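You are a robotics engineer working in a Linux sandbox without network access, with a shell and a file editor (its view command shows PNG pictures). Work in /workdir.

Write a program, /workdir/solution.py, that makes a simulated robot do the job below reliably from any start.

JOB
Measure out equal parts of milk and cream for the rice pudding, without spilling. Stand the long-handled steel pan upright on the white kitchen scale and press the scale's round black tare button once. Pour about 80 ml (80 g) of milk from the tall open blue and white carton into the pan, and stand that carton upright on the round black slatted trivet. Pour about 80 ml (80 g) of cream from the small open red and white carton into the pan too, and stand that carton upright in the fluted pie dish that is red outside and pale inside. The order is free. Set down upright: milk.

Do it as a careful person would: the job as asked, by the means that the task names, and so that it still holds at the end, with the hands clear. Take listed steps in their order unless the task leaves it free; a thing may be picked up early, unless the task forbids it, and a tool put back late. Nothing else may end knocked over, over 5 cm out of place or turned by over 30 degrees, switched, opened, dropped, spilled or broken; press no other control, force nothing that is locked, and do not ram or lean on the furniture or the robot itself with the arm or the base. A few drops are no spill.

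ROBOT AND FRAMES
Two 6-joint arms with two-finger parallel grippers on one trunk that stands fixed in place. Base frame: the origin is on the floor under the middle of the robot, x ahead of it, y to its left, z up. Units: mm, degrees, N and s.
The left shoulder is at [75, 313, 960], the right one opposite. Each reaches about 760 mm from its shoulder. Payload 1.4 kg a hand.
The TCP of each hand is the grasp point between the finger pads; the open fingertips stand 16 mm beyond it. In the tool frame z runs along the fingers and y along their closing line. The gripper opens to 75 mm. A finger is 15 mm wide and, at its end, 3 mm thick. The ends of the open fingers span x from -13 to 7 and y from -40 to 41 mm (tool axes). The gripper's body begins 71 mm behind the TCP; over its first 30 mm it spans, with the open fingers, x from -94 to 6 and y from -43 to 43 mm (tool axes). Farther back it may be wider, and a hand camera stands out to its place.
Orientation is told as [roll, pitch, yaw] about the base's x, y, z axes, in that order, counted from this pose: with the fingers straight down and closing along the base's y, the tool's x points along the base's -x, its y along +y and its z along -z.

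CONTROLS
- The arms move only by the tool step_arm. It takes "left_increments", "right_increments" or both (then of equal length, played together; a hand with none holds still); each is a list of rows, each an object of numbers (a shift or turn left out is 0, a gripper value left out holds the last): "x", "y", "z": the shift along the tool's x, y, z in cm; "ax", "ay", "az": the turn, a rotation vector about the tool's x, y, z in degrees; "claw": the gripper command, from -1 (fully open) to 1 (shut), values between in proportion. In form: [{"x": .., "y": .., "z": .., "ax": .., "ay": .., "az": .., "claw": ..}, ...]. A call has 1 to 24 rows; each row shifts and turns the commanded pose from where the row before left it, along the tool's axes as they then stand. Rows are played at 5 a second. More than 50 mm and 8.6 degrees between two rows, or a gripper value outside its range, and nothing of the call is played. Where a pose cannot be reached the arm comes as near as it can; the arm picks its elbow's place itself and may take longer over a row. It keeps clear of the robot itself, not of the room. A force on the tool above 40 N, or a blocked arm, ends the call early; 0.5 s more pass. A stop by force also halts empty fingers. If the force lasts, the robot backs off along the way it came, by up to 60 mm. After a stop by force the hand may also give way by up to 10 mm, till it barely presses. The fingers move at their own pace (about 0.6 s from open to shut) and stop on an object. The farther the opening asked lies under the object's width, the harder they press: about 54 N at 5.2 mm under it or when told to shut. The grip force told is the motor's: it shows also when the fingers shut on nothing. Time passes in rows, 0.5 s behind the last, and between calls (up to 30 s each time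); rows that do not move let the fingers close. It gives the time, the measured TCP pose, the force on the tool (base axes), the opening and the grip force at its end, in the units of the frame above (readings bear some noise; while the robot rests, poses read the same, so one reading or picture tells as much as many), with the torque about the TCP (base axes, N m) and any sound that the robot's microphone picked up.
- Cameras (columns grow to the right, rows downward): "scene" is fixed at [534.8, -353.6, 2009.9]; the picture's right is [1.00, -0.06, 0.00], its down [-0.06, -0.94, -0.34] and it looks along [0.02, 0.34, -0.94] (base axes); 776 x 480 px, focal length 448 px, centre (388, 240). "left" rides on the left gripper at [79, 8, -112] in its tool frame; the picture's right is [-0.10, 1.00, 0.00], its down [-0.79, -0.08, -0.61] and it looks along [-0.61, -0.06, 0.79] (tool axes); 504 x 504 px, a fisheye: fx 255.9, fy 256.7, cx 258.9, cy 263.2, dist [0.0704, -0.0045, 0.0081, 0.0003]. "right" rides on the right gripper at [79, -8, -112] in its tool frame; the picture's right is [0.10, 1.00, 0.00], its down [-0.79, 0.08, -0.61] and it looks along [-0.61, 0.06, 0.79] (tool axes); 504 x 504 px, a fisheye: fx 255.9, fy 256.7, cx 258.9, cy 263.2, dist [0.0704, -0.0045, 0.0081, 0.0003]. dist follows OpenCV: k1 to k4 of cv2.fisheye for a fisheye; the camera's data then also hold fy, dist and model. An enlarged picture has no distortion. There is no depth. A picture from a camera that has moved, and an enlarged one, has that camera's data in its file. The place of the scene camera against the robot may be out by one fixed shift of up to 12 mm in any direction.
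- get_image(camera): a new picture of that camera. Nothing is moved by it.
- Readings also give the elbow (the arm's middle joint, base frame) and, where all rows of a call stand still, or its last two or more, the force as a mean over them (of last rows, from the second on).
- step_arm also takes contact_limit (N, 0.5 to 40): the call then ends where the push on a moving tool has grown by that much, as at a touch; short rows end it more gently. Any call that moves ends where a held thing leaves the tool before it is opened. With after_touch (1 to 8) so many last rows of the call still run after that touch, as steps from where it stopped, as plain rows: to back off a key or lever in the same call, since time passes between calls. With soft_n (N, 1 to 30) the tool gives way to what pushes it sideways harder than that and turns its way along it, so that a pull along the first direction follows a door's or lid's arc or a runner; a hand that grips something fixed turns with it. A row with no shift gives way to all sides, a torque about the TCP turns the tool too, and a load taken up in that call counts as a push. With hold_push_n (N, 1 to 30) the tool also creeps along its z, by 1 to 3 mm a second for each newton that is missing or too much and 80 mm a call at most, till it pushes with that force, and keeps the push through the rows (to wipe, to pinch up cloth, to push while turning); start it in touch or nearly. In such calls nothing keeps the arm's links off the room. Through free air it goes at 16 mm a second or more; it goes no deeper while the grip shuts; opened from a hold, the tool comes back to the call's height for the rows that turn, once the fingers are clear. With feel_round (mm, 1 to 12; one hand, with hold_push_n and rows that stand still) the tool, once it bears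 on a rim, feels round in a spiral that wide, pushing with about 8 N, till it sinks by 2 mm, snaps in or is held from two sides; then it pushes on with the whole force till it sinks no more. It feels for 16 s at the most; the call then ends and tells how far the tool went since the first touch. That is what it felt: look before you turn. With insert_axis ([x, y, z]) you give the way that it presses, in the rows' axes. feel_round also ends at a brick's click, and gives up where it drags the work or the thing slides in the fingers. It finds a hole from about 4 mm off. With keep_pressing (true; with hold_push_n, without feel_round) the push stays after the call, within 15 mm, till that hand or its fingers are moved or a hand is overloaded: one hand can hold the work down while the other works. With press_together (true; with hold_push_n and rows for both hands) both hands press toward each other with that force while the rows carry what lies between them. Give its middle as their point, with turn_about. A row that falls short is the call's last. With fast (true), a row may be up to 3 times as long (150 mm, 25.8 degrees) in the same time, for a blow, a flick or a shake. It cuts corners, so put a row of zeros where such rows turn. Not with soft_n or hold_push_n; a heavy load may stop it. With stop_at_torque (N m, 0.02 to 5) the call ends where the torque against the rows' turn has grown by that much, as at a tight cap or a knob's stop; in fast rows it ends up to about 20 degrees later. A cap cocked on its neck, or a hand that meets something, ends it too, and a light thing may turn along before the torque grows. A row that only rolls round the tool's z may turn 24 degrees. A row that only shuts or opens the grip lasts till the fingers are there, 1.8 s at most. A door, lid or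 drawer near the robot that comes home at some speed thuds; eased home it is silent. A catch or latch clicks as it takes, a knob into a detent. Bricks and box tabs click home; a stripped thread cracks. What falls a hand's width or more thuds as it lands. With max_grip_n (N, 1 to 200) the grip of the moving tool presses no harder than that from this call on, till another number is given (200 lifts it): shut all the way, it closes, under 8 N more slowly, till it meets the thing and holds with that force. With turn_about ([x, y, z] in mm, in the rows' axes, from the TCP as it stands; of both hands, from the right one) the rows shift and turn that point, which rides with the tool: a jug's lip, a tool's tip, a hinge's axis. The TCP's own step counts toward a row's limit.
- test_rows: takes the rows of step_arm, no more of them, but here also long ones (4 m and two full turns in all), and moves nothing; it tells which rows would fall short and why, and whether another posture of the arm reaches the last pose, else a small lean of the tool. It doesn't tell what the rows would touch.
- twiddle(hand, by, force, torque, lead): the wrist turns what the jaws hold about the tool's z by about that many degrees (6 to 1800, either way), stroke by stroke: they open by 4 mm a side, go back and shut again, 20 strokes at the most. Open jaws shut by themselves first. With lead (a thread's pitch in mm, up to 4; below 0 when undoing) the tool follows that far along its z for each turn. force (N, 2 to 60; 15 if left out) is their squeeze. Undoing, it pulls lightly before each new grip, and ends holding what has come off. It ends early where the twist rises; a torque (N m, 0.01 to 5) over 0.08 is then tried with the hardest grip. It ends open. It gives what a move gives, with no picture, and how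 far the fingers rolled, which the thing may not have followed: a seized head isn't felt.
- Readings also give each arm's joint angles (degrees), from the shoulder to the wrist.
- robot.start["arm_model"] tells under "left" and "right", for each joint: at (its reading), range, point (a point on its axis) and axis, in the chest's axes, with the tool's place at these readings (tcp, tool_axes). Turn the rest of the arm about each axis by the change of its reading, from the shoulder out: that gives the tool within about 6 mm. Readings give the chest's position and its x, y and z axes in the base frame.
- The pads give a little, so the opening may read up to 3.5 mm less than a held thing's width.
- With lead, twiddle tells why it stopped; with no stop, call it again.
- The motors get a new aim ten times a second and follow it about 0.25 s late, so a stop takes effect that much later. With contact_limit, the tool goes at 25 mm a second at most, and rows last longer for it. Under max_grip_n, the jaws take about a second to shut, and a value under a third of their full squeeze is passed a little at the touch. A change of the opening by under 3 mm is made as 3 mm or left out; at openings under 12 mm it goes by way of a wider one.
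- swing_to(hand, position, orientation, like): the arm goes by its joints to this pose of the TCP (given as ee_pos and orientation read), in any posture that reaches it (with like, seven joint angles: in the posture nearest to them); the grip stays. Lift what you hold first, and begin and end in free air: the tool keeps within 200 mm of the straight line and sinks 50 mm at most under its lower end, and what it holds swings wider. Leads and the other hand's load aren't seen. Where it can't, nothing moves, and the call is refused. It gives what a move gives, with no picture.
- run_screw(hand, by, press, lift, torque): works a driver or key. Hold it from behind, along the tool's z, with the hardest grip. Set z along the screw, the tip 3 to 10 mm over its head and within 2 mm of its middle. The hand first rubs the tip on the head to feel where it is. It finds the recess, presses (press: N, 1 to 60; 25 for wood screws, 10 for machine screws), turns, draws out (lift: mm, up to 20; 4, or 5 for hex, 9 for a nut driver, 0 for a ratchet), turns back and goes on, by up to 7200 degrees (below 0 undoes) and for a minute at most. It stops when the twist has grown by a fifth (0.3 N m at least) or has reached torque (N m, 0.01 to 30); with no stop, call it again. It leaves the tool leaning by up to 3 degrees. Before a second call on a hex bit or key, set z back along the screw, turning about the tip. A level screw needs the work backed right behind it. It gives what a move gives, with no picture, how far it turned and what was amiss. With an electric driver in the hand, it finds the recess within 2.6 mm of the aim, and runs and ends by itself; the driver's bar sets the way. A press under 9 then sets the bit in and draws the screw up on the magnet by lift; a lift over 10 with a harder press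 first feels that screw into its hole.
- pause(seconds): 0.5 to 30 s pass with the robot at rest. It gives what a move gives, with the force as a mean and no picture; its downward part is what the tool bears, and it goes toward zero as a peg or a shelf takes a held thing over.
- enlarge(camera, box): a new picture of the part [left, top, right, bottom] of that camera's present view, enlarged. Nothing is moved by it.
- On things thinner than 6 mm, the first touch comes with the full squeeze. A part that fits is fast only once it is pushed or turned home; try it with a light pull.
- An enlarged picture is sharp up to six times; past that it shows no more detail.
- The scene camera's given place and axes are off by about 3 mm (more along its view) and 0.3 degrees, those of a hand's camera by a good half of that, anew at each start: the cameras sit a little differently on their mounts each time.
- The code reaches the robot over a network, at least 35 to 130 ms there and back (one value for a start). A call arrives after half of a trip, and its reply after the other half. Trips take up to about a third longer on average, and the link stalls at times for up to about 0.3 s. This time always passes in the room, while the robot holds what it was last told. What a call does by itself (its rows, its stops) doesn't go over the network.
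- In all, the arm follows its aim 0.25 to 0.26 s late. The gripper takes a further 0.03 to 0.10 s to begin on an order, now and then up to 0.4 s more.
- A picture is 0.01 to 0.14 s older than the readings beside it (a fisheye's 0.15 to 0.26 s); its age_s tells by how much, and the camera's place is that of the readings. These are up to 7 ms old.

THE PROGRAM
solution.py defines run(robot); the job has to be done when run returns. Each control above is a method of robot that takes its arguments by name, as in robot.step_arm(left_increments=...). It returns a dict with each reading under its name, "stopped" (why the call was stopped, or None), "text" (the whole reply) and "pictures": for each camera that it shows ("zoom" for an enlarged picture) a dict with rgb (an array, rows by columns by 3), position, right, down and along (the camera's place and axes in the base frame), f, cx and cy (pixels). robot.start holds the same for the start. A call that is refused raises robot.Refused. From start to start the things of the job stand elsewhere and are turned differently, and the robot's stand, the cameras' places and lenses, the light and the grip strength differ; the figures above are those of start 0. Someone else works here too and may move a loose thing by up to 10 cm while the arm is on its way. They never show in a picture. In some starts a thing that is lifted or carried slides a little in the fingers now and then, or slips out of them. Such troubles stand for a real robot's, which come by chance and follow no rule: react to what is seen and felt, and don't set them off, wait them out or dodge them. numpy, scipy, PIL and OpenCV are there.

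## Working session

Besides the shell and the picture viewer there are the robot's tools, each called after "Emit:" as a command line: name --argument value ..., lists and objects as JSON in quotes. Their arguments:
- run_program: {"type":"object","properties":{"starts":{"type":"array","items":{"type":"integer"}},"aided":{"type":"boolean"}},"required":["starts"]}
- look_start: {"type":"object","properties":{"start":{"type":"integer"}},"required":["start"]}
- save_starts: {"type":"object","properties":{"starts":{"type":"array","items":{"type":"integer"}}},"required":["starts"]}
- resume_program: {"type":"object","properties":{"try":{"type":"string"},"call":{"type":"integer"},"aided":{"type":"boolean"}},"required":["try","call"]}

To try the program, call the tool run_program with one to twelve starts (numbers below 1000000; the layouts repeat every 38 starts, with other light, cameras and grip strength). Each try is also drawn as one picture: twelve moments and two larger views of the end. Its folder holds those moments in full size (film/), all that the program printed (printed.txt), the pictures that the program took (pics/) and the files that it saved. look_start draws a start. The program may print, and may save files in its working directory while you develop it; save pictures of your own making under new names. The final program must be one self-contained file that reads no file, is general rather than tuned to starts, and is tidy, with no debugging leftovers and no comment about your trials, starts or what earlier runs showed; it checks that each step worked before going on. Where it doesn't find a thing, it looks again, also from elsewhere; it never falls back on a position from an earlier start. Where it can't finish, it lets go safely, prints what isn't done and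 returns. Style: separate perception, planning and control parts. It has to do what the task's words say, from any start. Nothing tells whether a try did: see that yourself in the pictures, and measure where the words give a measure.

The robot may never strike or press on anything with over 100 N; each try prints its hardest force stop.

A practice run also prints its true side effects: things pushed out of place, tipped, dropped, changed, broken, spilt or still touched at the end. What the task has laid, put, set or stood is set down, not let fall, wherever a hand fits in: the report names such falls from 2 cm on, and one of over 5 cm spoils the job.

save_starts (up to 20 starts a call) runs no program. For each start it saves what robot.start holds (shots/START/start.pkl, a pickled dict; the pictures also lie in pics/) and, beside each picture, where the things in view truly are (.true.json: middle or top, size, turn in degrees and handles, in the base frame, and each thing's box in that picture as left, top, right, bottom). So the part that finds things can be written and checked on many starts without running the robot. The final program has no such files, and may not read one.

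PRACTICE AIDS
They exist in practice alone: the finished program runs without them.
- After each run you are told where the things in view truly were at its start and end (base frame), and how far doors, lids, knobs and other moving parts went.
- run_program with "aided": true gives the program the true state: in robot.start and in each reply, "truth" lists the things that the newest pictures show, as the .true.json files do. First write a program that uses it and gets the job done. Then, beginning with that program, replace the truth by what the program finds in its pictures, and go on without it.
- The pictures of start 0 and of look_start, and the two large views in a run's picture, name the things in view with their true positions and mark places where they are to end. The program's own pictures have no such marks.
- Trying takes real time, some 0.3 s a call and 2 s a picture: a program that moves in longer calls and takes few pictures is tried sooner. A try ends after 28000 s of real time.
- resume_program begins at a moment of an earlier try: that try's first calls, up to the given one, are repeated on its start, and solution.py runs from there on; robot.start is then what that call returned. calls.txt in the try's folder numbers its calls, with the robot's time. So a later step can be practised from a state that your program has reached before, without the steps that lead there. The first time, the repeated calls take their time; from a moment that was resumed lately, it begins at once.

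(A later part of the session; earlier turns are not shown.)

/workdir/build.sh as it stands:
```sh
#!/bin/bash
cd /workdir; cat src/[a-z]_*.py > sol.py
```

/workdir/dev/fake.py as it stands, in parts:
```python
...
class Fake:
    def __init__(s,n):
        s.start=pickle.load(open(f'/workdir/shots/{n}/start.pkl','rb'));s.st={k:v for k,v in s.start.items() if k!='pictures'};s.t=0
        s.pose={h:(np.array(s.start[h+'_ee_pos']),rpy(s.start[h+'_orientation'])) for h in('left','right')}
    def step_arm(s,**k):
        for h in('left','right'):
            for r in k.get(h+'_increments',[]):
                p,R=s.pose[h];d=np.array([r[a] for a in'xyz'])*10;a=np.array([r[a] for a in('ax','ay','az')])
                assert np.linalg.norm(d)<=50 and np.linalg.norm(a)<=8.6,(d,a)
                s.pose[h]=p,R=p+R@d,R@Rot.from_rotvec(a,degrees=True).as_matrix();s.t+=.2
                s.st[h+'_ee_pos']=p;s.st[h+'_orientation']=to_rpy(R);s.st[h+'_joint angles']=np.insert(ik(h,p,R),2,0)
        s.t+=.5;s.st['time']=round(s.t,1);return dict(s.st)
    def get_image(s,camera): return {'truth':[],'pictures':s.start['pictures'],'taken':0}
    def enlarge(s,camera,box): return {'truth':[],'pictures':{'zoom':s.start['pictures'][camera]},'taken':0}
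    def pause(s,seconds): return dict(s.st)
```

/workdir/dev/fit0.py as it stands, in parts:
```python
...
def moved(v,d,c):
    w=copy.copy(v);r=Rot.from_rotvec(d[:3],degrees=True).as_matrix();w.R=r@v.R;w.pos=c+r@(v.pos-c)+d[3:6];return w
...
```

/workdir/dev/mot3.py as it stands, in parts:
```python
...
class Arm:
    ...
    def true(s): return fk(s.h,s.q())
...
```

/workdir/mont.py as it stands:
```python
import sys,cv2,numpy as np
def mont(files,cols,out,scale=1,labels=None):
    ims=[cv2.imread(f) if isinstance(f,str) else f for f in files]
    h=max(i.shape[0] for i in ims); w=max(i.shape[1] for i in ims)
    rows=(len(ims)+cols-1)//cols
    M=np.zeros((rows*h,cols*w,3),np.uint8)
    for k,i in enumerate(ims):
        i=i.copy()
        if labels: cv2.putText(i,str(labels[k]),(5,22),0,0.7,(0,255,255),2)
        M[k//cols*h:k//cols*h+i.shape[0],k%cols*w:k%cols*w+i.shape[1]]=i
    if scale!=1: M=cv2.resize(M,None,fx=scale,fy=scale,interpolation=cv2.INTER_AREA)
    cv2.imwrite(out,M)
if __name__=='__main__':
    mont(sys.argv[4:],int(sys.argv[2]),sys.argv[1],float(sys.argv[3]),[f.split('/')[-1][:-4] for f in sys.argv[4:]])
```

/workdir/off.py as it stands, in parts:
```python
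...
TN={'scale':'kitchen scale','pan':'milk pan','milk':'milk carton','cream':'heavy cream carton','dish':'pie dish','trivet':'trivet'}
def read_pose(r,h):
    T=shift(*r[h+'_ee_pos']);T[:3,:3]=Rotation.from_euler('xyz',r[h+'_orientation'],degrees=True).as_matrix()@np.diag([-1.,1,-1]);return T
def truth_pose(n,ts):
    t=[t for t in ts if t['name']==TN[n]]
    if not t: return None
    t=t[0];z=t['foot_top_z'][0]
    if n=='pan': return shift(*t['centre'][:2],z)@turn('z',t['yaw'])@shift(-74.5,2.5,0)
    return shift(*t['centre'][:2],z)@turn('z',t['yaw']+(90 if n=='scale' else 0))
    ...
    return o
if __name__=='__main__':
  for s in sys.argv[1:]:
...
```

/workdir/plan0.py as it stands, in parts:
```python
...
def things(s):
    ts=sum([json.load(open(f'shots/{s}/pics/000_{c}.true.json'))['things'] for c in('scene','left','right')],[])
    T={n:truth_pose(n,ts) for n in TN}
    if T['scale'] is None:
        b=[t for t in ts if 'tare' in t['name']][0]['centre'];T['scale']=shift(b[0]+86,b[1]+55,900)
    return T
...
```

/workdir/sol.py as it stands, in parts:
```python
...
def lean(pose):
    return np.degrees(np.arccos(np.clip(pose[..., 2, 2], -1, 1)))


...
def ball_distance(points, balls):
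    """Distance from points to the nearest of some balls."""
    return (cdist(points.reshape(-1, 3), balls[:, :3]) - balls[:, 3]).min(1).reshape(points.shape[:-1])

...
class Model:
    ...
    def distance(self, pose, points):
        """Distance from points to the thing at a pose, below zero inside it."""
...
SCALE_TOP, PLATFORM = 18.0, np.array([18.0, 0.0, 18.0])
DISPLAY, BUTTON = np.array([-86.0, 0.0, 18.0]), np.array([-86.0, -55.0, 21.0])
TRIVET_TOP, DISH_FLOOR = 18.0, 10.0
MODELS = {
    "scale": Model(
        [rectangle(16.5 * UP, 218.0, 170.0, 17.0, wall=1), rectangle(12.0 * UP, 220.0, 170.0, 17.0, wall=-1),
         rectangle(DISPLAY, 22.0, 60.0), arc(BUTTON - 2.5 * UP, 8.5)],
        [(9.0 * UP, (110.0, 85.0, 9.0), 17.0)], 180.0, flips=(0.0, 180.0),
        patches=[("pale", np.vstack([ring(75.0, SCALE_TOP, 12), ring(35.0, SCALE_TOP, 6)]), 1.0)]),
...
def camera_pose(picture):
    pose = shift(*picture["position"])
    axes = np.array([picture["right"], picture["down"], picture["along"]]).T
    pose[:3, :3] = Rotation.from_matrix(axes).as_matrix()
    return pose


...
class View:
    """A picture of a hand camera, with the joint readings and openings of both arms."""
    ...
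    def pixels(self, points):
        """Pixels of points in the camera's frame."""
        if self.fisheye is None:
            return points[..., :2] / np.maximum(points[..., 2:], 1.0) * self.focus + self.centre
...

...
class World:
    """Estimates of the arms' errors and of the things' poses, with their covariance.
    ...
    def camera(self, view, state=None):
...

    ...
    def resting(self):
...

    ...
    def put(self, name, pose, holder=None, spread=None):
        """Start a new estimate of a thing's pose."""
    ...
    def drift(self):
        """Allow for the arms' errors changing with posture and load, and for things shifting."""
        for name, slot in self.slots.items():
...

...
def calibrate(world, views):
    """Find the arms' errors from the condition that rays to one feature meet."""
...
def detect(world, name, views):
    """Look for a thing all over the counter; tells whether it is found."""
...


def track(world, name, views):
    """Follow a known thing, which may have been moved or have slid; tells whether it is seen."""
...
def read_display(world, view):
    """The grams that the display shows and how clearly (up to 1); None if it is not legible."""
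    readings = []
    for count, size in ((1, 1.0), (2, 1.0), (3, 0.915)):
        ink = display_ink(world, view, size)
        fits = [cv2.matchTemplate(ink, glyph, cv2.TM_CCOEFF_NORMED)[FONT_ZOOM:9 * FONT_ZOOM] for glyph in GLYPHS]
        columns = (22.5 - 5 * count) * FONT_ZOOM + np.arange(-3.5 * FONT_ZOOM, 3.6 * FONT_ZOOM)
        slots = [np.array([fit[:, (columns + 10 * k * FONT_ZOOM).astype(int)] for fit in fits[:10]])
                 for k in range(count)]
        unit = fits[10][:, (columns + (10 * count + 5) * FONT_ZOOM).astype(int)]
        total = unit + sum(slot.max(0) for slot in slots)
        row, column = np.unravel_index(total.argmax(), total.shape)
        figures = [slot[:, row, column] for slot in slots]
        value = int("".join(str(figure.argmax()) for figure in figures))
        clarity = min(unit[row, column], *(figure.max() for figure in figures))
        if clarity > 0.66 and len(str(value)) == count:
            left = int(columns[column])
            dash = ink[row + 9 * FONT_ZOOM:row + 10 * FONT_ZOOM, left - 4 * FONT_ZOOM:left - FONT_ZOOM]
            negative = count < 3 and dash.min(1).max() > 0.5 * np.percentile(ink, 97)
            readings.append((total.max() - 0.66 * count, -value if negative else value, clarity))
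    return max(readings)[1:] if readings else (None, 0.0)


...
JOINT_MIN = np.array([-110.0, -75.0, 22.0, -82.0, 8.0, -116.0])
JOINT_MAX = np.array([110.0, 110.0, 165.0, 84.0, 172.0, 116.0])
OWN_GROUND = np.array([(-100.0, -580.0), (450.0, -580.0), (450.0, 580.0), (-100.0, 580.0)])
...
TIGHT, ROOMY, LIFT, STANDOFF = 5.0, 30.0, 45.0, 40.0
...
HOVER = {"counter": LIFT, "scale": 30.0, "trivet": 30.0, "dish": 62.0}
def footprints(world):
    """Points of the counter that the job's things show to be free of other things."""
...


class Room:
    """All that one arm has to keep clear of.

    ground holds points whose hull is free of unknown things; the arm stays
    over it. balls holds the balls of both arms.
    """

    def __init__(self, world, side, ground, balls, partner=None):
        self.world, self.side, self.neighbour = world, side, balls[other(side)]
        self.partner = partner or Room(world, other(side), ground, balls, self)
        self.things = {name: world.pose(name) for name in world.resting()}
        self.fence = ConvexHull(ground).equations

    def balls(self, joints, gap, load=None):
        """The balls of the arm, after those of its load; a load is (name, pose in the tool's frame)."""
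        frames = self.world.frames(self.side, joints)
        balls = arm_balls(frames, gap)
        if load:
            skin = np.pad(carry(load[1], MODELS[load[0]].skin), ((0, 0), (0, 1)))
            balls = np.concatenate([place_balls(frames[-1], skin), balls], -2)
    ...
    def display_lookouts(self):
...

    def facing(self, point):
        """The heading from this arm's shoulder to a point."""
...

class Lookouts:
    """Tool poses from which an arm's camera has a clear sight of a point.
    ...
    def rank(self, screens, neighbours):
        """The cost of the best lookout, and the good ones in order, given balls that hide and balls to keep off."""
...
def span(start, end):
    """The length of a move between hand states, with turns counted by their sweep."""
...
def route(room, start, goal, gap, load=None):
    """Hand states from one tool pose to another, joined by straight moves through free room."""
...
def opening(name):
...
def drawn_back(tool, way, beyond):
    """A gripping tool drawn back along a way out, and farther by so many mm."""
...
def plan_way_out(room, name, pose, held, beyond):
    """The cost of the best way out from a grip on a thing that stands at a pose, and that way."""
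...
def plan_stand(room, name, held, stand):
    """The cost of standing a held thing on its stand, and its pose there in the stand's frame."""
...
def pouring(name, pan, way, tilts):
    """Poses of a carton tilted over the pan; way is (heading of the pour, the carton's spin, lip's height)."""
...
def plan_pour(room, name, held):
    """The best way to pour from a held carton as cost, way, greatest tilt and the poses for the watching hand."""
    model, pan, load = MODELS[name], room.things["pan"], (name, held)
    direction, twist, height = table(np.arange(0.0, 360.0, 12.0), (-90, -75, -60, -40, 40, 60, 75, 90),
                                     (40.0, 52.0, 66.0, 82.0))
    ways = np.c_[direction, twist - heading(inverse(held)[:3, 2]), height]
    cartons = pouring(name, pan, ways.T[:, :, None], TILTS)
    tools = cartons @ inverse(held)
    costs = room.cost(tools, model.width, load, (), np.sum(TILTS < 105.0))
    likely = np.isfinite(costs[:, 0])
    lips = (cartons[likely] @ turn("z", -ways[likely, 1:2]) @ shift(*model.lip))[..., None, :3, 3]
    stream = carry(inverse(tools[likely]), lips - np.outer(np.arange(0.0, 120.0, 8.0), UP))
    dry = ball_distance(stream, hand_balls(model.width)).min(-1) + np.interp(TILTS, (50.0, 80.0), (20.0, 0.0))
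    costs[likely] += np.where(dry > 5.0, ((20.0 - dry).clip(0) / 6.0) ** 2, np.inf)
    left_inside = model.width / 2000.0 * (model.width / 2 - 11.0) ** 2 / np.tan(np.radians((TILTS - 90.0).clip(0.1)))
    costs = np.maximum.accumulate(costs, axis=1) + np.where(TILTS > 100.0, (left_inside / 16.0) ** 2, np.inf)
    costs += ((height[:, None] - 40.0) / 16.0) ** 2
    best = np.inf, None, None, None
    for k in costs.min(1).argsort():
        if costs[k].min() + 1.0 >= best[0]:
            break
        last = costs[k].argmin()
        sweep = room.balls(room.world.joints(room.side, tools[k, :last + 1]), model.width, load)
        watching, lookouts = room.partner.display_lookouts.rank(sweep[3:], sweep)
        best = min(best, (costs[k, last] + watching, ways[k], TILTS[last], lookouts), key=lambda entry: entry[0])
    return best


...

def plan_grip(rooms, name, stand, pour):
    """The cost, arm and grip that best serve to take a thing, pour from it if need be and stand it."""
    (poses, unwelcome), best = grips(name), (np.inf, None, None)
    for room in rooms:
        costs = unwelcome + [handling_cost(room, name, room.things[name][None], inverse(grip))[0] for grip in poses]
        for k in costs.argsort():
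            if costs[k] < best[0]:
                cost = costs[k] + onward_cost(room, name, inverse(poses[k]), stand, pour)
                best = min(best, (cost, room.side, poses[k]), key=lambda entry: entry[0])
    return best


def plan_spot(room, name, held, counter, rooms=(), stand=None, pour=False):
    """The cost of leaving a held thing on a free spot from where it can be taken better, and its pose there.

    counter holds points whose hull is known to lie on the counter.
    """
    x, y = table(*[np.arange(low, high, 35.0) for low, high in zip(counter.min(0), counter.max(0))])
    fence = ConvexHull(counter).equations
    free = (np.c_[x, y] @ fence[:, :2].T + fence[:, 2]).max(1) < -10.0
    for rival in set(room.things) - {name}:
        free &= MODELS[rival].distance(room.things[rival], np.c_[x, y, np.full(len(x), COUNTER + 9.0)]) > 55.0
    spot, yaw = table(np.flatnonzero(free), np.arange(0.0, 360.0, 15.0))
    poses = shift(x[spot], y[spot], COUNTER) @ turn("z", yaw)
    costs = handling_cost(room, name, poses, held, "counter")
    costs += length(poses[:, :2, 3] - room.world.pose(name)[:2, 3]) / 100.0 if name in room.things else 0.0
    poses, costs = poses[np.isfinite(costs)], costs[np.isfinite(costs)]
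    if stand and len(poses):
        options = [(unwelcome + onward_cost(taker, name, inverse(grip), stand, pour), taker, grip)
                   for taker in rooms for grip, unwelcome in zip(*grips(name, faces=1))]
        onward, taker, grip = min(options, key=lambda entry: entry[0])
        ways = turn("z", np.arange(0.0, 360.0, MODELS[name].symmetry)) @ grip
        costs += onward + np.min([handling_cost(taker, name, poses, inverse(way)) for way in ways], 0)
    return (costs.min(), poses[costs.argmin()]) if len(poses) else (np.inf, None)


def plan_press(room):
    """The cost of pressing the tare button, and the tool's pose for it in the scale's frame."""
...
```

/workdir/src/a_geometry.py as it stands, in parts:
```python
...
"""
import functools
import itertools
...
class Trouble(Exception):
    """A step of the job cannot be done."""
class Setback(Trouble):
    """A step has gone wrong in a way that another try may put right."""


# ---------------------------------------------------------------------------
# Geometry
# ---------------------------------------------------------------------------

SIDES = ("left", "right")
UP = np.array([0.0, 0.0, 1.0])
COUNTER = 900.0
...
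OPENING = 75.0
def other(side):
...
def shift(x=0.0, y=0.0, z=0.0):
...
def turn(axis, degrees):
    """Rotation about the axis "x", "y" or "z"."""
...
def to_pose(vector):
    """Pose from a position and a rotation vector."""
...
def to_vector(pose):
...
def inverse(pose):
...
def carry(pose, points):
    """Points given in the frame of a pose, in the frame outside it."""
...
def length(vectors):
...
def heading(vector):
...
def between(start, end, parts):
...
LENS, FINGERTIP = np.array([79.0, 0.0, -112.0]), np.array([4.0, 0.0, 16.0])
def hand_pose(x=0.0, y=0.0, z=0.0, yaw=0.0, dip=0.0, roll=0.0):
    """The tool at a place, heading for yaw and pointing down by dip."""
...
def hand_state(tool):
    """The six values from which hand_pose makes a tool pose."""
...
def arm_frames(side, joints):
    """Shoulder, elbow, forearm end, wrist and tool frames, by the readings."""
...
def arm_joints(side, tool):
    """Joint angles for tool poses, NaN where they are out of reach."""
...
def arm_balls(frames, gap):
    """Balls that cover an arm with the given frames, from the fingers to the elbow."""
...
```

```bash
cd /workdir && python - <<'E'
p='/workdir/src/e_planning.py';s=open(p).read()
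s=s.replace('''    over it. balls holds the balls of both arms.
    """

    def __init__(self, world, side, ground, balls, partner=None):
        self.world, self.side, self.neighbour = world, side, balls[other(side)]
        self.partner = partner or Room(world, other(side), ground, balls, self)
        self.things = {name: world.pose(name) for name in world.resting()}
''','''    over it. joints and gaps are the present readings of both arms.
    """

    def __init__(self, world, side, ground, joints, gaps, partner=None):
        frames = world.frames(other(side), joints[other(side)])
        self.world, self.side, self.neighbour = world, side, arm_balls(frames, gaps[other(side)])
        self.partner = partner or Room(world, other(side), ground, joints, gaps, self)
        self.things = {name: frames[-1] @ world.pose(name) if name in world.holder else world.pose(name)
                       for name in world.anchor if world.holder.get(name) != side}
''')
s=s.replace(".max(1) < -10.0",".max(1) < -25.0")
s=s.replace('''    costs += length(poses[:, :2, 3] - room.world.pose(name)[:2, 3]) / 100.0 if name in room.things else 0.0
''','''    costs += length(poses[:, :2, 3] - room.partner.things[name][:2, 3]) / 100.0
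''')
s=s.replace('def plan_spot(room, name, held, counter, rooms=(), stand=None, pour=False):','def plan_spot(room, name, held, counter, stand=None, pour=False):').replace("for taker in rooms for grip","for taker in (room, room.partner) for grip")
s=s.replace('''def plan_grip(rooms, name, stand, pour):''','''def plan_grip(first, name, stand, pour):''').replace("    for room in rooms:\n","    for room in (first, first.partner):\n")
s=s.replace('''    """The best way to pour from a held carton as cost, way, greatest tilt and the poses for the watching hand."""
''','''    """The best way to pour from a held carton as cost, way, greatest tilt and the poses for the watching hand."""
''')
open(p,'w').write(s)
p='/workdir/src/a_geometry.py';s=open(p).read()
s=s.replace('''put right."""
''','''put right."""


class Lost(Setback):
    """The thing that is named is not where it was thought to be."""
''')
open(p,'w').write(s)
p='/workdir/src/d_display.py';s=open(p).read()
s=s.replace('''    """The grams that the display shows and how clearly (up to 1); None if it is not legible."""''','''    """The grams that the display shows, or None if it is not legible."""''')
s=s.replace(", -value if negative else value, clarity))",", -value if negative else value))").replace("max(readings)[1:] if readings else (None, 0.0)","max(readings)[1] if readings else None")
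open(p,'w').write(s)
E
cat > src/f_control.py <<'E'


# ---------------------------------------------------------------------------
# Control
# ---------------------------------------------------------------------------

STIFFNESS = np.array([80.0, 80.0, 80.0, 10.0, 10.0, 10.0])
FRICTION = np.array([0.2, 0.7, 0.55, 0.35, 0.25, 0.3])
ROW_TIME, ROWS_PER_CALL = 0.2, 24
FREE_SPEED, CARRY_SPEED, NEAR_SPEED = 190.0, 130.0, 55.0


def eased(count):
    return (1.0 - np.cos(np.pi * np.arange(1, count + 1) / count)) / 2


class Arm:
    """Turns joint aims into rows, making up for the joints' friction and give.

    force is the weight that the tool is to bear, acting at point in its frame.
    """

    def __init__(self, side, reply):
        self.side, self.claw, self.force, self.point = side, -1.0, 0.0, np.zeros(3)
        self.read(reply)
        self.restart()

    def read(self, reply):
        attitude = Rotation.from_euler("xyz", reply[self.side + "_orientation"], degrees=True).as_matrix()
        self.reading = shift(*reply[self.side + "_ee_pos"])
        self.reading[:3, :3] = attitude @ np.diag([-1.0, 1.0, -1.0])
        self.joints = np.delete(reply[self.side + "_joint angles"], 2)
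        self.gap = reply[self.side + "_finger_gap"]

    def restart(self):
        """Go on from where the arm stands."""
        self.command, self.aim, self.bias, self.sense = self.reading, self.joints, np.zeros(6), np.zeros(6)

    def give(self, joints):
        """The degrees by which the joints give under each newton of weight."""
        nudged = arm_frames(self.side, joints + 0.01 * np.eye(7, 6))[-1]
        heights = carry(nudged, self.point[None])[:, 0, 2] / 1000.0
        return np.degrees((heights[6] - heights[:6]) / np.radians(0.01) / STIFFNESS)

    def rows(self, aim):
        """The rows that lead to the next aim."""
        self.sense = np.where(abs(aim - self.aim) > 0.03, np.sign(aim - self.aim), self.sense)
        self.aim, rows = aim, []
        goal = arm_frames(self.side, aim + self.bias + self.sense * FRICTION - self.force * self.give(aim))[-1]
        step = to_vector(inverse(self.command) @ goal)
        for left in range(int(max(length(step[:3]) / 47.0, length(step[3:]) / 8.3)) + 1, 0, -1):
            step = to_vector(inverse(self.command) @ goal) / left
            self.command = self.command @ to_pose(step)
            values = (*step[:3] / 10.0, *step[3:], self.claw)
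            rows.append(dict(zip(("x", "y", "z", "ax", "ay", "az", "claw"), map(float, values))))
        return rows

    def correct(self, weighing):
        """Take up what the joints are off their aim; tells whether there was anything to take up."""
        error = self.aim - self.joints
        off = abs(error) > 0.16
        self.sense = np.where(off, np.sign(error), self.sense)
        if weighing:
            give = self.give(self.aim)
            extra = -0.8 * (give / FRICTION) @ (error / FRICTION) / np.sum((give / FRICTION) ** 2)
            self.force, error = self.force + extra, error + extra * give
        self.bias = np.clip(self.bias + 0.85 * off * error, -4.0, 4.0)
        return off.any()


class Body:
    """Moves the arms to true poses, takes the pictures and notices when a load is lost."""

    def __init__(self, robot, world):
        self.robot, self.world, self.time = robot, world, robot.start["time"]
        self.arms = {side: Arm(side, robot.start) for side in SIDES}
        self.mounts = {side: inverse(arm.reading) @ camera_pose(robot.start["pictures"][side])
                       for side, arm in self.arms.items()}
        self.lenses = {side: self._view(side, robot.start["pictures"][side]) for side in SIDES}

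    def joints(self):
        return {side: arm.joints for side, arm in self.arms.items()}

    def gaps(self):
        return {side: arm.gap for side, arm in self.arms.items()}

    def tool(self, side):
        """The true pose that a tool is aimed at."""
        return self.world.tool(side, self.arms[side].aim)

    def load(self, side):
        return next(((name, self.world.pose(name)) for name, holder in self.world.holder.items() if holder == side), None)

    def holds(self, side, name):
        return abs(self.arms[side].gap - MODELS[name].width) < 4.5

    def _read(self, reply):
        self.time = reply["time"]
        for arm in self.arms.values():
            arm.read(reply)

    def _send(self, rows):
        count = max(map(len, rows.values()))
        for first in range(0, count, ROWS_PER_CALL):
            reply = self.robot.step_arm(**{side + "_increments": (part + [{}] * count)[first:count][:ROWS_PER_CALL]
                                           for side, part in rows.items()})
            self._read(reply)
            if reply["stopped"]:
                for side in rows:
                    self.arms[side].restart()
            self._check_loads()
            if reply["stopped"]:
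                raise Setback(f"a move was stopped: {reply['stopped']}")

    def _check_loads(self):
        for name, side in list(self.world.holder.items()):
            if not self.holds(side, name):
                pose = self.world.tool(side, self.arms[side].joints) @ self.world.pose(name)
                self.world.put(name, shift(*pose[:2, 3], COUNTER) @ turn("z", heading(pose[:3, 0])))
                self.arms[side].force = 0.0
                raise Lost(name)

    def play(self, side, aims):
        self._send({side: [row for aim in aims for row in self.arms[side].rows(aim)]})

    def swing(self, goals):
        """Move both arms by their joints."""
        count = int(max(abs(goals[side] - self.arms[side].aim).max() for side in SIDES) / 3.4) + 3
        self._send({side: [row for aim in between(arm.aim, goals[side], eased(count)) for row in arm.rows(aim)]
                    for side, arm in self.arms.items()})

    def follow(self, side, tools):
        """Take a tool through true poses, one for each row."""
        aims = self.world.joints(side, tools)
        if not ((aims > JOINT_MIN - 4.0) & (aims < JOINT_MAX + 3.0)).all():
            raise Setback(f"a pose is out of the {side} arm's reach")
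        self.play(side, aims)

    def go(self, side, tool, speed=NEAR_SPEED):
        """Move a tool straight to a true pose, gently from rest to rest."""
        start, goal = hand_state(self.tool(side)), hand_state(tool)
        joint_way = np.nan_to_num(abs(self.world.joints(side, tool) - self.arms[side].aim)).max()
        count = int(np.pi / 2 * max(span(start, goal) / speed / ROW_TIME, joint_way / 7.0)) + 2
        pieces = -(-count // ROWS_PER_CALL)
        for piece in range(pieces):
            self.follow(side, hand_pose(*between(start, goal, (piece + eased(count // pieces)) / pieces).T))

    def trim(self, side, rounds=2, weighing=False):
        """Bring the joints onto their aim."""
        arm = self.arms[side]
        for _ in range(rounds):
            if arm.correct(weighing):
                self.play(side, [arm.aim] * 2)

    def bear(self, side, force, rows=4):
        """Change the weight that a tool bears bit by bit; below zero it presses down."""
        arm, steps = self.arms[side], []
        for arm.force in np.linspace(arm.force, force, rows + 1)[1:]:
            steps += arm.rows(arm.aim)
        self._send({side: steps})

    def set_gap(self, side, gap):
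        arm = self.arms[side]
        claw = 1.0 - 2.0 * gap / OPENING
        if claw != arm.claw:
            arm.claw = claw
            self.play(side, [arm.aim] * 5)

    def wait(self, seconds):
        self._read(self.robot.pause(seconds=seconds))
        self._check_loads()

    def _view(self, side, picture):
        return View(side, picture, self.mounts[side], self.joints(), self.gaps())

    def views(self):
        """A picture from each hand, taken once the arms are still."""
        for _ in range(5):
            before = self.joints()
            self.wait(0.5)
            if all(abs(joints - before[side]).max() < 0.25 for side, joints in self.joints().items()):
                break
        return [self._view(side, self.robot.get_image(camera=side)["pictures"][side]) for side in SIDES]

    def close_up(self, side, point, radius):
        """An enlarged picture of a ball around a point, or None if it lies outside the camera's view."""
        lens = self.lenses[side]
        lens.joints = self.joints()
        inside = carry(inverse(self.world.camera(lens)), point[None])
        if inside[0, 2] < 0.6 * length(inside[0]):
            return None
        half = np.clip(1.2 * radius * lens.focus[0] / length(inside[0]), 42.0, 110.0)
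        box = (lens.pixels(inside)[0] + [[-half], [half]]).clip(0, len(lens.rgb)).ravel()
        return self._view(side, self.robot.enlarge(camera=side, box=[int(edge) for edge in box])["pictures"]["zoom"])


class Doser:
    """Tells from the weight poured so far how to tilt a carton next."""

    def __init__(self, model, portion, grams, time):
        self.model, self.portion, self.grams, self.time = model, portion, grams, time
        self.first, self.rate = grams, 0.0

    def note(self, grams, time):
        self.rate += 0.7 * ((grams - self.grams) / (time - self.time) - self.rate)
        self.grams, self.time = grams, time

    def enough(self):
        return self.grams + 0.9 * self.rate + 1.0 >= self.portion

    def surface(self, tilt):
        """The length of the liquid's surface when it is level with the lip."""
        depth = self.model.width if tilt < 90.0 else self.model.width / 2 - self.model.lip[0]
        return min(self.model.height, depth / max(abs(np.cos(np.radians(tilt))), 1e-3))

    def degrees(self, tilt, head):
        """The change of tilt that raises the liquid at the lip by so many mm."""
        return np.degrees(2.0 * head / self.surface(tilt))

    def step(self, tilt):
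        if self.grams < self.first + 2.0:
            return min(self.degrees(tilt, 2.5 if self.portion - self.grams > 40.0 else 0.8), 3.5)
        wanted = np.clip((self.portion - self.grams) / 4.0, 1.5, 6.0)
        sinking = 1000.0 * wanted / (self.model.width * self.surface(tilt))
        return np.clip(self.degrees(tilt, 0.8 * sinking + 0.2 * (wanted - self.rate)), -3.0, 2.0)
E
cat > src/g_job.py <<'E'


# ---------------------------------------------------------------------------
# The job
# ---------------------------------------------------------------------------

PORTION, SHORTFALL, DRY_TILT = 80.0, 4.0, 48.0
STANDS = {"pan": "scale", "milk": "trivet", "cream": "dish"}
SUPPORTS = {"scale": (PLATFORM, 36.0), "trivet": (TRIVET_TOP * UP, 42.0), "dish": (DISH_FLOOR * UP, 66.0)}
LOADS = {"pan": (3.8, (18.0, 0.0, 38.0)), "milk": (2.0, (0.0, 0.0, 80.0)), "cream": (1.8, (0.0, 0.0, 50.0))}
SURVEY = np.array([(0, -18, 76, 80, 0, 0), (28, -18, 76, 80, -10, -25), (30, 5, 50, 79, -25, 15), (0, 10, 36, 78, 0, 0),
                   (-30, 0, 58, 79, 25, -15), (-28, -30, 82, 78, 10, 25), (0, -27, 100, 48, 0, 0)], float)
MAX_SETBACKS, MAX_STEPS, AWKWARD = 14, 45, 35.0


def survey_joints(side, number):
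    sign = -1.0 if side == "left" else 1.0
    return SURVEY[number] * (sign, 1, 1, 1, -sign, sign) + (10, 0, 0, 0, 90, 0)


class Job:
    """Does whichever step is due, and gets over setbacks by looking and planning anew."""

    def __init__(self, robot):
        self.world = World()
        self.body = Body(robot, self.world)
        self.counter = np.empty((0, 2))
        self.seen, self.checked, self.blind_spots = set(), set(), []
        self.tared, self.finished, self.zero, self.poured = False, False, {}, {}

    # Knowing where things are

    def room(self, side, parked=False):
        joints = {side: survey_joints(side, 0) for side in SIDES} if parked else self.body.joints()
        return Room(self.world, side, np.vstack([OWN_GROUND, self.counter]), joints, self.body.gaps())

    def stands(self, name):
        """Whether a thing rests on its stand."""
        if name in self.world.holder or not {name, STANDS[name]} <= set(self.world.anchor):
            return False
        middle, radius = SUPPORTS[STANDS[name]]
        offset = (inverse(self.world.pose(STANDS[name])) @ self.world.pose(name))[:3, 3] - middle
        return length(offset[:2]) < radius and abs(offset[2]) < 6.0

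    def note_ground(self):
        self.counter = np.vstack([self.counter, footprints(self.world)])
        self.counter = self.counter[ConvexHull(self.counter).vertices]

    def survey(self):
        """Look over the counter from several sides, to learn the arms' errors and find the things."""
        body, views = self.body, []
        body.swing({side: arm_joints(side, shift(z=max(0.0, 1025.0 - arm.reading[2, 3])) @ arm.reading)
                    for side, arm in body.arms.items()})
        for number in (*range(1, len(SURVEY)), 0):
            if not views:
                body.swing({side: survey_joints(side, 0) for side in SIDES})
            body.swing({side: survey_joints(side, number) for side in SIDES})
            views += body.views()
        calibrate(self.world, views)
        if not [name for name in MODELS if detect(self.world, name, views)]:
            raise Trouble("none of the things is found")
        self.note_ground()

    def look(self):
        """Follow the things in new pictures, and break off the step if one has been moved."""
        world, views = self.world, self.body.views()
        before = {name: world.pose(name) for name in world.resting()}
        world.drift()
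        self.seen = {name for name in MODELS if name in world.anchor and track(world, name, views)}
        for name, pose in before.items():
            change = to_vector(inverse(pose) @ world.pose(name))
            if length(change[:3]) > 14.0 or (MODELS[name].symmetry and abs(change[5]) > 9.0):
                self.note_ground()
                raise Setback(f"the {name} has been moved")
        return views

    def need(self, name):
        if name not in self.seen | self.checked:
            raise Lost(name)

    def find(self, name):
        """Look for a thing from several places with the free hands."""
        world, views = self.world, []
        known = name in world.anchor
        places = [world.pose(name)[:3, 3]] if known else []
        for place in places + [np.array([560.0, y, COUNTER]) for y in (280.0, -280.0, 0.0)]:
            room = min((self.room(side) for side in SIDES if not self.body.load(side)),
                       key=lambda room: abs(room.facing(place)))
            lookouts = Lookouts(room, place + 30.0 * UP, (40.0, 50.0, 60.0))
            for tool in lookouts.rank(room.neighbour, room.neighbour)[1][:3]:
                self.body.set_gap(room.side, OPENING)
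                views = views[-6:] + self.travel(room.side, tool)
                if name in self.seen or detect(world, name, views):
                    self.checked.add(name)
                    self.note_ground()
                    return
        raise Trouble(f"the {name} is not found standing upright")

    def weigh(self, sides=SIDES):
        """What the scale shows to the first hand that can read it, or None."""
        for side in sides:
            view = self.body.close_up(side, carry(self.world.pose("scale"), DISPLAY[None])[0], 42.0)
            grams = view and read_display(self.world, view)
            if grams is not None:
                return grams
        return None

    def watch(self, side, lookouts):
        """Take a hand to a lookout from which it reads the scale, and give the reading."""
        fresh = [tool for tool in lookouts if all(length(tool[:3, 3] - spot) > 40.0 for spot in self.blind_spots)]
        self.body.set_gap(side, OPENING)
        for tool in fresh or lookouts:
            self.travel(side, tool)
            grams = self.weigh([side])
            if grams is not None:
                return grams
            self.blind_spots.append(tool[:3, 3])
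        raise Setback("the scale's display cannot be read")

    # Moving

    def travel(self, side, goal):
        """Take a hand through free room to a pose, looking at each stop; gives the last pictures."""
        body, load = self.body, self.body.load(side)
        states = route(self.room(side), body.tool(side), goal, body.arms[side].gap, load)
        for start, end in zip(states, states[1:]):
            pieces = int(span(start, end) / 300.0) + 1
            for state in between(start, end, np.arange(1, pieces + 1) / pieces):
                body.go(side, hand_pose(*state), CARRY_SPEED if load else FREE_SPEED)
                views = self.look()
        return views

    def park(self, side):
        if abs(self.body.arms[side].aim - survey_joints(side, 0)).max() > 3.0:
            self.travel(side, self.world.tool(side, survey_joints(side, 0)))
        self.body.set_gap(side, OPENING)

    # Steps

    def take(self, name):
        """Grip a thing and lift it."""
        world, body, stand, pour = self.world, self.body, STANDS[name], self.to_pour(name)
        room = self.room("left" if world.pose(name)[1, 3] > 0 else "right", parked=True)
        cost, side, grip = plan_grip(room, name, stand, pour)
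        if not cost < AWKWARD:
            cost, side, grip = plan_grip(room, name, None, False)
        if side is None:
            raise Trouble(f"the {name} is out of reach")
        self.park(other(side))
        way = plan_way_out(self.room(side), name, world.pose(name), inverse(grip), STANDOFF)[1]
        body.set_gap(side, opening(name))
        self.travel(side, drawn_back(world.pose(name) @ grip, way, STANDOFF))
        self.need(name)
        for _ in range(2):
            body.go(side, drawn_back(world.pose(name) @ grip, way, 0.0))
            body.trim(side)
            self.look()
        self.need(name)
        body.go(side, drawn_back(world.pose(name) @ grip, way, 0.0))
        body.go(side, world.pose(name) @ grip)
        body.set_gap(side, 0.0)
        if not body.holds(side, name):
            body.set_gap(side, opening(name))
            body.go(side, drawn_back(body.tool(side), way, STANDOFF))
            raise Lost(name)
        arm, held = body.arms[side], inverse(grip)
        world.put(name, held, side)
        arm.point = carry(held, np.array([LOADS[name][1]]))[0]
        body.bear(side, LOADS[name][0] - 0.0098 * self.poured.get(name, 0.0))
        body.go(side, shift(z=LIFT) @ body.tool(side))
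        body.trim(side, 3, weighing=True)
        self.look()

    def leave(self, name, stand, place):
        """Set a held thing down and let go; place gives its pose by the latest pictures."""
        world, body, side = self.world, self.body, self.world.holder[name]
        arm = body.arms[side]

        def tool(height):
            return shift(z=height) @ place() @ inverse(world.pose(name))

        self.travel(side, tool(HOVER[stand]))
        if stand in MODELS:
            self.need(stand)
        body.go(side, tool(20.0))
        body.trim(side, weighing=True)
        self.look()
        body.go(side, tool(16.0))
        body.go(side, tool(-4.0), 0.5 * NEAR_SPEED)
        body.bear(side, -0.3, 5)
        held = world.pose(name)
        pose = world.tool(side, arm.joints) @ held
        if abs(pose[2, 3] - place()[2, 3]) > 12.0:
            body.bear(side, LOADS[name][0])
            body.go(side, tool(HOVER[stand]))
            raise Setback(f"the {name} does not come to rest on the {stand}")
        arm.force = 0.0
        body.play(side, [arm.joints] * 2)
        world.put(name, shift(*pose[:2, 3], place()[2, 3]) @ turn("z", heading(pose[:3, 0])))
        body.set_gap(side, opening(name))
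        way = plan_way_out(self.room(side), name, pose, held, 20.0)[1]
        body.go(side, drawn_back(body.tool(side), way, 20.0))
        self.look()
        self.need(name)

    def tare(self):
        """Press the tare button, and see that the display goes to zero."""
        world, body = self.world, self.body
        plans = {side: plan_press(self.room(side, parked=True)) for side in SIDES}
        side = min(SIDES, key=lambda side: plans[side][0] + (side == "left"))
        cost, press = plans[side]
        if np.isinf(cost):
            raise Trouble("the tare button is out of reach")
        self.park(other(side))
        body.set_gap(side, 0.0)
        self.travel(side, shift(z=70.0) @ world.pose("scale") @ press)
        if self.weigh([side, other(side)]) != 0:
            self.need("scale")
            for height in (30.0, 14.0):
                body.go(side, shift(z=height) @ world.pose("scale") @ press)
                body.trim(side)
                self.look()
            body.arms[side].point = FINGERTIP
            body.go(side, shift(z=8.0) @ world.pose("scale") @ press)
            body.go(side, shift(z=-2.0) @ world.pose("scale") @ press, 0.5 * NEAR_SPEED)
            body.bear(side, -2.5, 3)
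            body.bear(side, 0.0, 2)
            body.go(side, shift(z=70.0) @ world.pose("scale") @ press)
            body.wait(3.0)
            self.look()
        for _ in range(3):
            grams = self.weigh([side, other(side)])
            if grams is None:
                room = self.room(side)
                grams = self.watch(side, room.display_lookouts.rank(room.neighbour, room.neighbour)[1])
            if abs(grams) <= 1:
                self.tared = True
                return
            body.wait(2.0)
        raise Setback("the scale has not gone to zero")

    def pour(self, name, way, limit, lookouts):
        """Pour a portion from a held carton while the other hand watches the display."""
        world, body, side = self.world, self.body, self.world.holder[name]
        grams = self.watch(other(side), lookouts)
        zero, tilt = self.zero.setdefault(name, grams), 0.0

        def tool(tilts):
            return pouring(name, world.pose("pan"), way, tilts) @ inverse(world.pose(name))

        def tip(goal, speed=None):
            nonlocal tilt
            parts = eased(min(int(np.pi / 2 * abs(goal - tilt) / speed / ROW_TIME) + 2, ROWS_PER_CALL)) if speed else [1.0]
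            tilts, tilt = between(tilt, goal, parts), goal
            body.follow(side, tool(tilts))

        def read(last):
            for _ in range(2):
                grams = self.weigh([other(side)])
                if grams is not None and -4.0 <= grams - zero - last <= 45.0:
                    body.arms[side].force -= 0.0098 * (grams - zero - last)
                    return grams - zero
            self.blind_spots.append(body.tool(other(side))[:3, 3])
            raise Setback("the scale's display cannot be read")

        self.travel(side, tool(np.array(0.0)))
        self.need("pan")
        try:
            tip(DRY_TILT, 22.0)
            body.trim(side, weighing=True)
            self.look()
            tip(DRY_TILT, 22.0)
            grams = read(grams - zero)
            while grams < PORTION - SHORTFALL and tilt < limit:
                doser, waited = Doser(MODELS[name], PORTION, grams, body.time), 0
                while not doser.enough() and waited < 8:
                    tip(min(tilt + doser.step(tilt), limit))
                    doser.note(read(doser.grams), body.time)
                    waited += tilt >= limit and doser.rate < 0.5
                if waited < 8:
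                    tip(tilt - min(doser.degrees(tilt, 6.0), 7.0), 6.0)
                body.wait(1.0)
                grams = read(doser.grams)
            self.poured[name] = grams
        finally:
            if name in world.holder:
                tip(min(tilt, max(tilt - 25.0, DRY_TILT)), 10.0)
                tip(min(tilt, DRY_TILT), 20.0)
                tip(0.0, 22.0)
        body.trim(side, weighing=True)
        self.look()

    def to_pour(self, name):
        return name != "pan" and name not in self.poured

    def use(self, name):
        """Do what is due with a held thing, or else set it aside to take it better."""
        world, stand, held = self.world, STANDS[name], self.world.pose(name)
        room = self.room(world.holder[name])
        if self.to_pour(name) and self.stands("pan"):
            cost, *plan = plan_pour(room, name, held)
            if cost < AWKWARD:
                return self.pour(name, *plan)
        else:
            if stand not in world.anchor:
                raise Lost(stand)
            cost, pose = plan_stand(self.room(room.side, parked=True), name, held, stand)
            if cost < AWKWARD:
                if plan_stand(room, name, held, stand)[0] > cost + 1.0 or stand == "scale":
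                    self.park(other(room.side))
                return self.leave(name, stand, lambda: world.pose(stand) @ pose)
        self.park(other(room.side))
        cost, spot = plan_spot(self.room(room.side, parked=True), name, held, self.counter, stand, self.to_pour(name))
        if np.isinf(cost):
            raise Trouble(f"there is no way to go on with the {name}")
        return self.leave(name, "counter", lambda: spot)

    def step(self):
        """Do the step that is due."""
        for name in self.world.holder:
            return self.use(name)
        for name, stand in STANDS.items():
            for thing in {name, stand} - set(self.world.anchor):
                raise Lost(thing)
            if self.to_pour(name) or not self.stands(name):
                return self.take(name)
            if not self.tared:
                return self.tare()
        for side in SIDES:
            self.park(side)
        self.look()
        self.finished = all(map(self.stands, STANDS))

    def work(self):
        self.survey()
        setbacks, lost = 0, None
        for _ in range(MAX_STEPS):
            try:
                if lost:
                    self.find(lost)
                else:
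                    self.step()
                    self.checked.clear()
                lost = None
            except Setback as setback:
                lost, setbacks = setback.args[0] if isinstance(setback, Lost) else lost, setbacks + 1
                if setbacks > MAX_SETBACKS:
                    raise
            if self.finished:
                return
        raise Trouble("it takes too many steps")

    def let_go(self):
        """Stand whatever is held where it is safe, and draw the hands back."""
        for name, side in list(self.world.holder.items()):
            for _ in range(3):
                with contextlib.suppress(Trouble):
                    if name in self.world.holder:
                        spot = plan_spot(self.room(side), name, self.world.pose(name), self.counter)[1]
                        if spot is not None:
                            self.leave(name, "counter", lambda: spot)
        for side in SIDES:
            with contextlib.suppress(Trouble):
                if len(self.counter) and not self.body.load(side):
                    self.park(side)

    def undone(self):
        """What is not done, in words."""
        missing = [f"the {name} is not on the {STANDS[name]}" for name in STANDS if not self.stands(name)]
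        missing += [] if self.tared else ["the scale is not tared"]
        return missing + [f"{self.poured.get(name, 0):.0f} g of {name} are measured out, not {PORTION:.0f} g"
                          for name in ("milk", "cream") if abs(self.poured.get(name, 0) - PORTION) > 10.0]


def run(robot):
    job = Job(robot)
    try:
        job.work()
    except (Trouble, robot.Refused) as trouble:
        print(f"Stopped: {'cannot see the ' if isinstance(trouble, Lost) else ''}{trouble}.")
        job.let_go()
    missing = job.undone()
    print("Not done: " + "; ".join(missing) + "." if missing else
          "Done: {milk:.0f} g of milk and {cream:.0f} g of cream are in the pan.".format(**job.poured))
E
sed -i 's/^import functools/import contextlib\nimport functools/' src/a_geometry.py; ./build.sh; python -c "import sol"; wc sol.py; python -m pyflakes sol.py 2>&1 | head
```

```text
 1759 10088 85519 sol.py
python3.13: No module named pyflakes
```

```bash
cd /workdir && cat > sim.py <<'E'
"""kinematic dry run with perfect perception"""
import sol,sys,time,pickle,json,traceback
from sol import *
from off import truth_pose,TN,read_pose
np.set_printoptions(precision=1,suppress=True,linewidth=200)
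def things(s):
    ts=sum([json.load(open(f'shots/{s}/pics/000_{c}.true.json'))['things'] for c in('scene','left','right')],[])
    T={n:truth_pose(n,ts) for n in TN}
    if T['scale'] is None:
        b=[t for t in ts if 'tare' in t['name']][0]['centre'];T['scale']=shift(b[0]+86,b[1]+55,900)
    return T
class R:
    class Refused(Exception): pass
    def __init__(s,n,seed):
        s.start=pickle.load(open(f'shots/{n}/start.pkl','rb'));s.T=things(n);s.t=0;s.rng=np.random.default_rng(seed+1000*int(n));s.mv=s.rng.choice(list(TN)) if seed else None;s.mt=s.rng.uniform(40,200)
        s.cmd={h:read_pose(s.start,h) for h in SIDES};s.gap={h:75 for h in SIDES};s.held={};s.vol=dict(milk=s.rng.uniform(140,300),cream=s.rng.uniform(120,220));s.g=0;s.tare=0;s.calls=0;s.pics=0;s.minc=99;s.ev=[]
    def rep(s):
        r=dict(time=s.t,stopped=None)
        for h in SIDES:
            P=s.cmd[h];r[h+'_ee_pos']=P[:3,3];r[h+'_orientation']=Rotation.from_matrix(P[:3,:3]@np.diag([-1.,1,-1])).as_euler('xyz',degrees=True);r[h+'_joint angles']=np.insert(arm_joints(h,P),2,0);r[h+'_finger_gap']=s.gap[h]
        return r
    def flow(s,dt):
        s.t+=dt
        for h,(n,P) in s.held.items():
            s.T[n]=s.cmd[h]@P
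            if n!='pan' and lean(s.T[n])>30:
                m=MODELS[n];w=m.width-2;th=np.radians(lean(s.T[n]));z=np.linspace(0,m.height,200)
                hs=np.arange(0,40,.25)[:,None];V=(np.clip(w/2-10+((m.lip[2]-z)*np.cos(th)+hs)/np.sin(th),0,w).mean(1)*w*m.height/1000);H=np.interp(s.vol[n],V,hs[:,0])
                q=min(.7*H**1.5*dt,max(s.vol[n]-V[0],0));s.vol[n]-=q;s.g+=q
        if s.mv and s.t>s.mt and s.mv not in [n for n,P in s.held.values()] and not(s.mv in('scale','pan') and s.tare) and not any(length(s.T[s.mv][:2,3]-s.T[k][:2,3])<70 for k in s.T if k!=s.mv):
            for _ in range(50):
                a=s.rng.uniform(0,6.3);d=s.rng.uniform(40,100);P=shift(d*np.cos(a),d*np.sin(a))@s.T[s.mv]@turn('z',s.rng.uniform(-25,25));pts=carry(P,MODELS[s.mv].skin)
                if P[0,3]>s.T['scale'][0,3]-170 and P[0,3]<s.T['scale'][0,3]+(170 if s.mv=='dish' else 80) and all(MODELS[k].distance(s.T[k],pts).min()>8 for k in s.T if k!=s.mv) and all(ball_distance(pts,arm_balls(arm_frames(h,arm_joints(h,s.cmd[h])),75)).min()>120 for h in SIDES):
                    s.T[s.mv]=P;s.ev.append(f'MOVE {s.mv}');s.mv=None;break
    def step_arm(s,**k):
        s.calls+=1
        for i in range(max(map(len,k.values()))):
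            for h in SIDES:
                if h+'_increments' not in k: continue
                r=k[h+'_increments'][i];v=np.array([r.get(a,0) for a in('x','y','z','ax','ay','az')])*[10,10,10,1,1,1];assert length(v[:3])<=50 and length(v[3:])<=8.6
                s.cmd[h]=s.cmd[h]@to_pose(v);q=arm_joints(h,s.cmd[h]);assert np.isfinite(q).all()
                if 'claw' in r:
                    g=37.5*(1-r['claw']);p=s.cmd[h][:3,3]
                    if g<1 and h not in s.held and s.gap[h]>1:
                        for n in STANDS:
                            if MODELS[n].distance(s.T[n],p[None])[0]<0: s.held[h]=n,inverse(s.cmd[h])@s.T[n];s.ev.append(f'{h[0]}:{n}')
                    if h in s.held and g>MODELS[s.held[h][0]].width: del s.held[h]
                    s.gap[h]=MODELS[s.held[h][0]].width if h in s.held else g
                if length(carry(s.cmd[h],FINGERTIP[None])[0]-carry(s.T['scale'],BUTTON[None])[0])<6: s.tare=1
            s.flow(.2)
        s.flow(.6);return s.rep()
    def pause(s,seconds): s.flow(seconds+.1);return s.rep()
def go(n,seed):
    r=R(n,seed);sol.FRICTION=sol.FRICTION*0+1e-3;sol.STIFFNESS=sol.STIFFNESS*0+1e5
    sol.Arm.correct=lambda s,w:False
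    def views(b): b.wait(.5);r.pics+=2;return []
    def track(w,n,v):
        h=w.holder.get(n);w.put(n,inverse(r.cmd[h])@r.T[n] if h else shift(*r.T[n][:2,3],w.pose(n)[2,3] if n in w.anchor else 900)@turn('z',heading(r.T[n][:3,0])),h);return True
    def weigh(j,sides=0): r.pics+=1;r.flow(.15);return round(r.g+389*(1-r.tare))
    sol.Body.views=views;sol.track=sol.detect=track;sol.calibrate=lambda w,v:1;sol.Job.weigh=weigh
    oi=sol.Setback.__init__;sol.Setback.__init__=lambda s,*a:(r.ev.append('!'+a[0]),Exception.__init__(s,*a))[1]
    t=time.time();print(n,seed,end=' ')
    try: run(r)
    except Exception: traceback.print_exc()
    print('    t%.0f calls %d pics %d cpu %.0f g%.0f'%(r.t,r.calls,r.pics,time.time()-t,r.g),r.ev,flush=True)
if __name__=='__main__':
    for n in sys.argv[2:]: go(n,int(sys.argv[1]))
E
export OMP_NUM_THREADS=1; python sim.py 0 13 25 36
```

```text
13 0 Stopped: the left arm finds no free way.
Not done: the pan is not on the scale; the milk is not on the trivet; the cream is not on the dish; the scale is not tared; 0 g of milk are measured out, not 80 g; 0 g of cream are measured out, not 80 g.
    t87 calls 34 pics 30 cpu 152 g0 ['l:pan', '!the left arm finds no free way', '!the left arm finds no free way', '!the left arm finds no free way', '!the left arm finds no free way', '!the left arm finds no free way', '!the left arm finds no free way', '!the left arm finds no free way', '!the left arm finds no free way', '!the left arm finds no free way', '!the left arm finds no free way', '!the left arm finds no free way', '!the left arm finds no free way', '!the left arm finds no free way', '!the left arm finds no free way', '!the left arm finds no free way']
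25 0 Stopped: the left arm finds no free way.
Not done: the pan is not on the scale; the milk is not on the trivet; the cream is not on the dish; the scale is not tared; 0 g of milk are measured out, not 80 g; 0 g of cream are measured out, not 80 g.
    t95 calls 37 pics 36 cpu 150 g0 ['l:pan', '!the left arm finds no free way', '!the left arm finds no free way', '!the left arm finds no free way', '!the left arm finds no free way', '!the left arm finds no free way', '!the left arm finds no free way', '!the left arm finds no free way', '!the left arm finds no free way', '!the left arm finds no free way', '!the left arm finds no free way', '!the left arm finds no free way', '!the left arm finds no free way', '!the left arm finds no free way', '!the left arm finds no free way', '!the left arm finds no free way']
36 0 Stopped: the left arm finds no free way.
Not done: the pan is not on the scale; the milk is not on the trivet; the cream is not on the dish; the scale is not tared; 0 g of milk are measured out, not 80 g; 0 g of cream are measured out, not 80 g.
    t85 calls 34 pics 30 cpu 150 g0 ['l:pan', '!the left arm finds no free way', '!the left arm finds no free way', '!the left arm finds no free way', '!the left arm finds no free way', '!the left arm finds no free way', '!the left arm finds no free way', '!the left arm finds no free way', '!the left arm finds no free way', '!the left arm finds no free way', '!the left arm finds no free way', '!the left arm finds no free way', '!the left arm finds no free way', '!the left arm finds no free way', '!the left arm finds no free way', '!the left arm finds no free way']
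```

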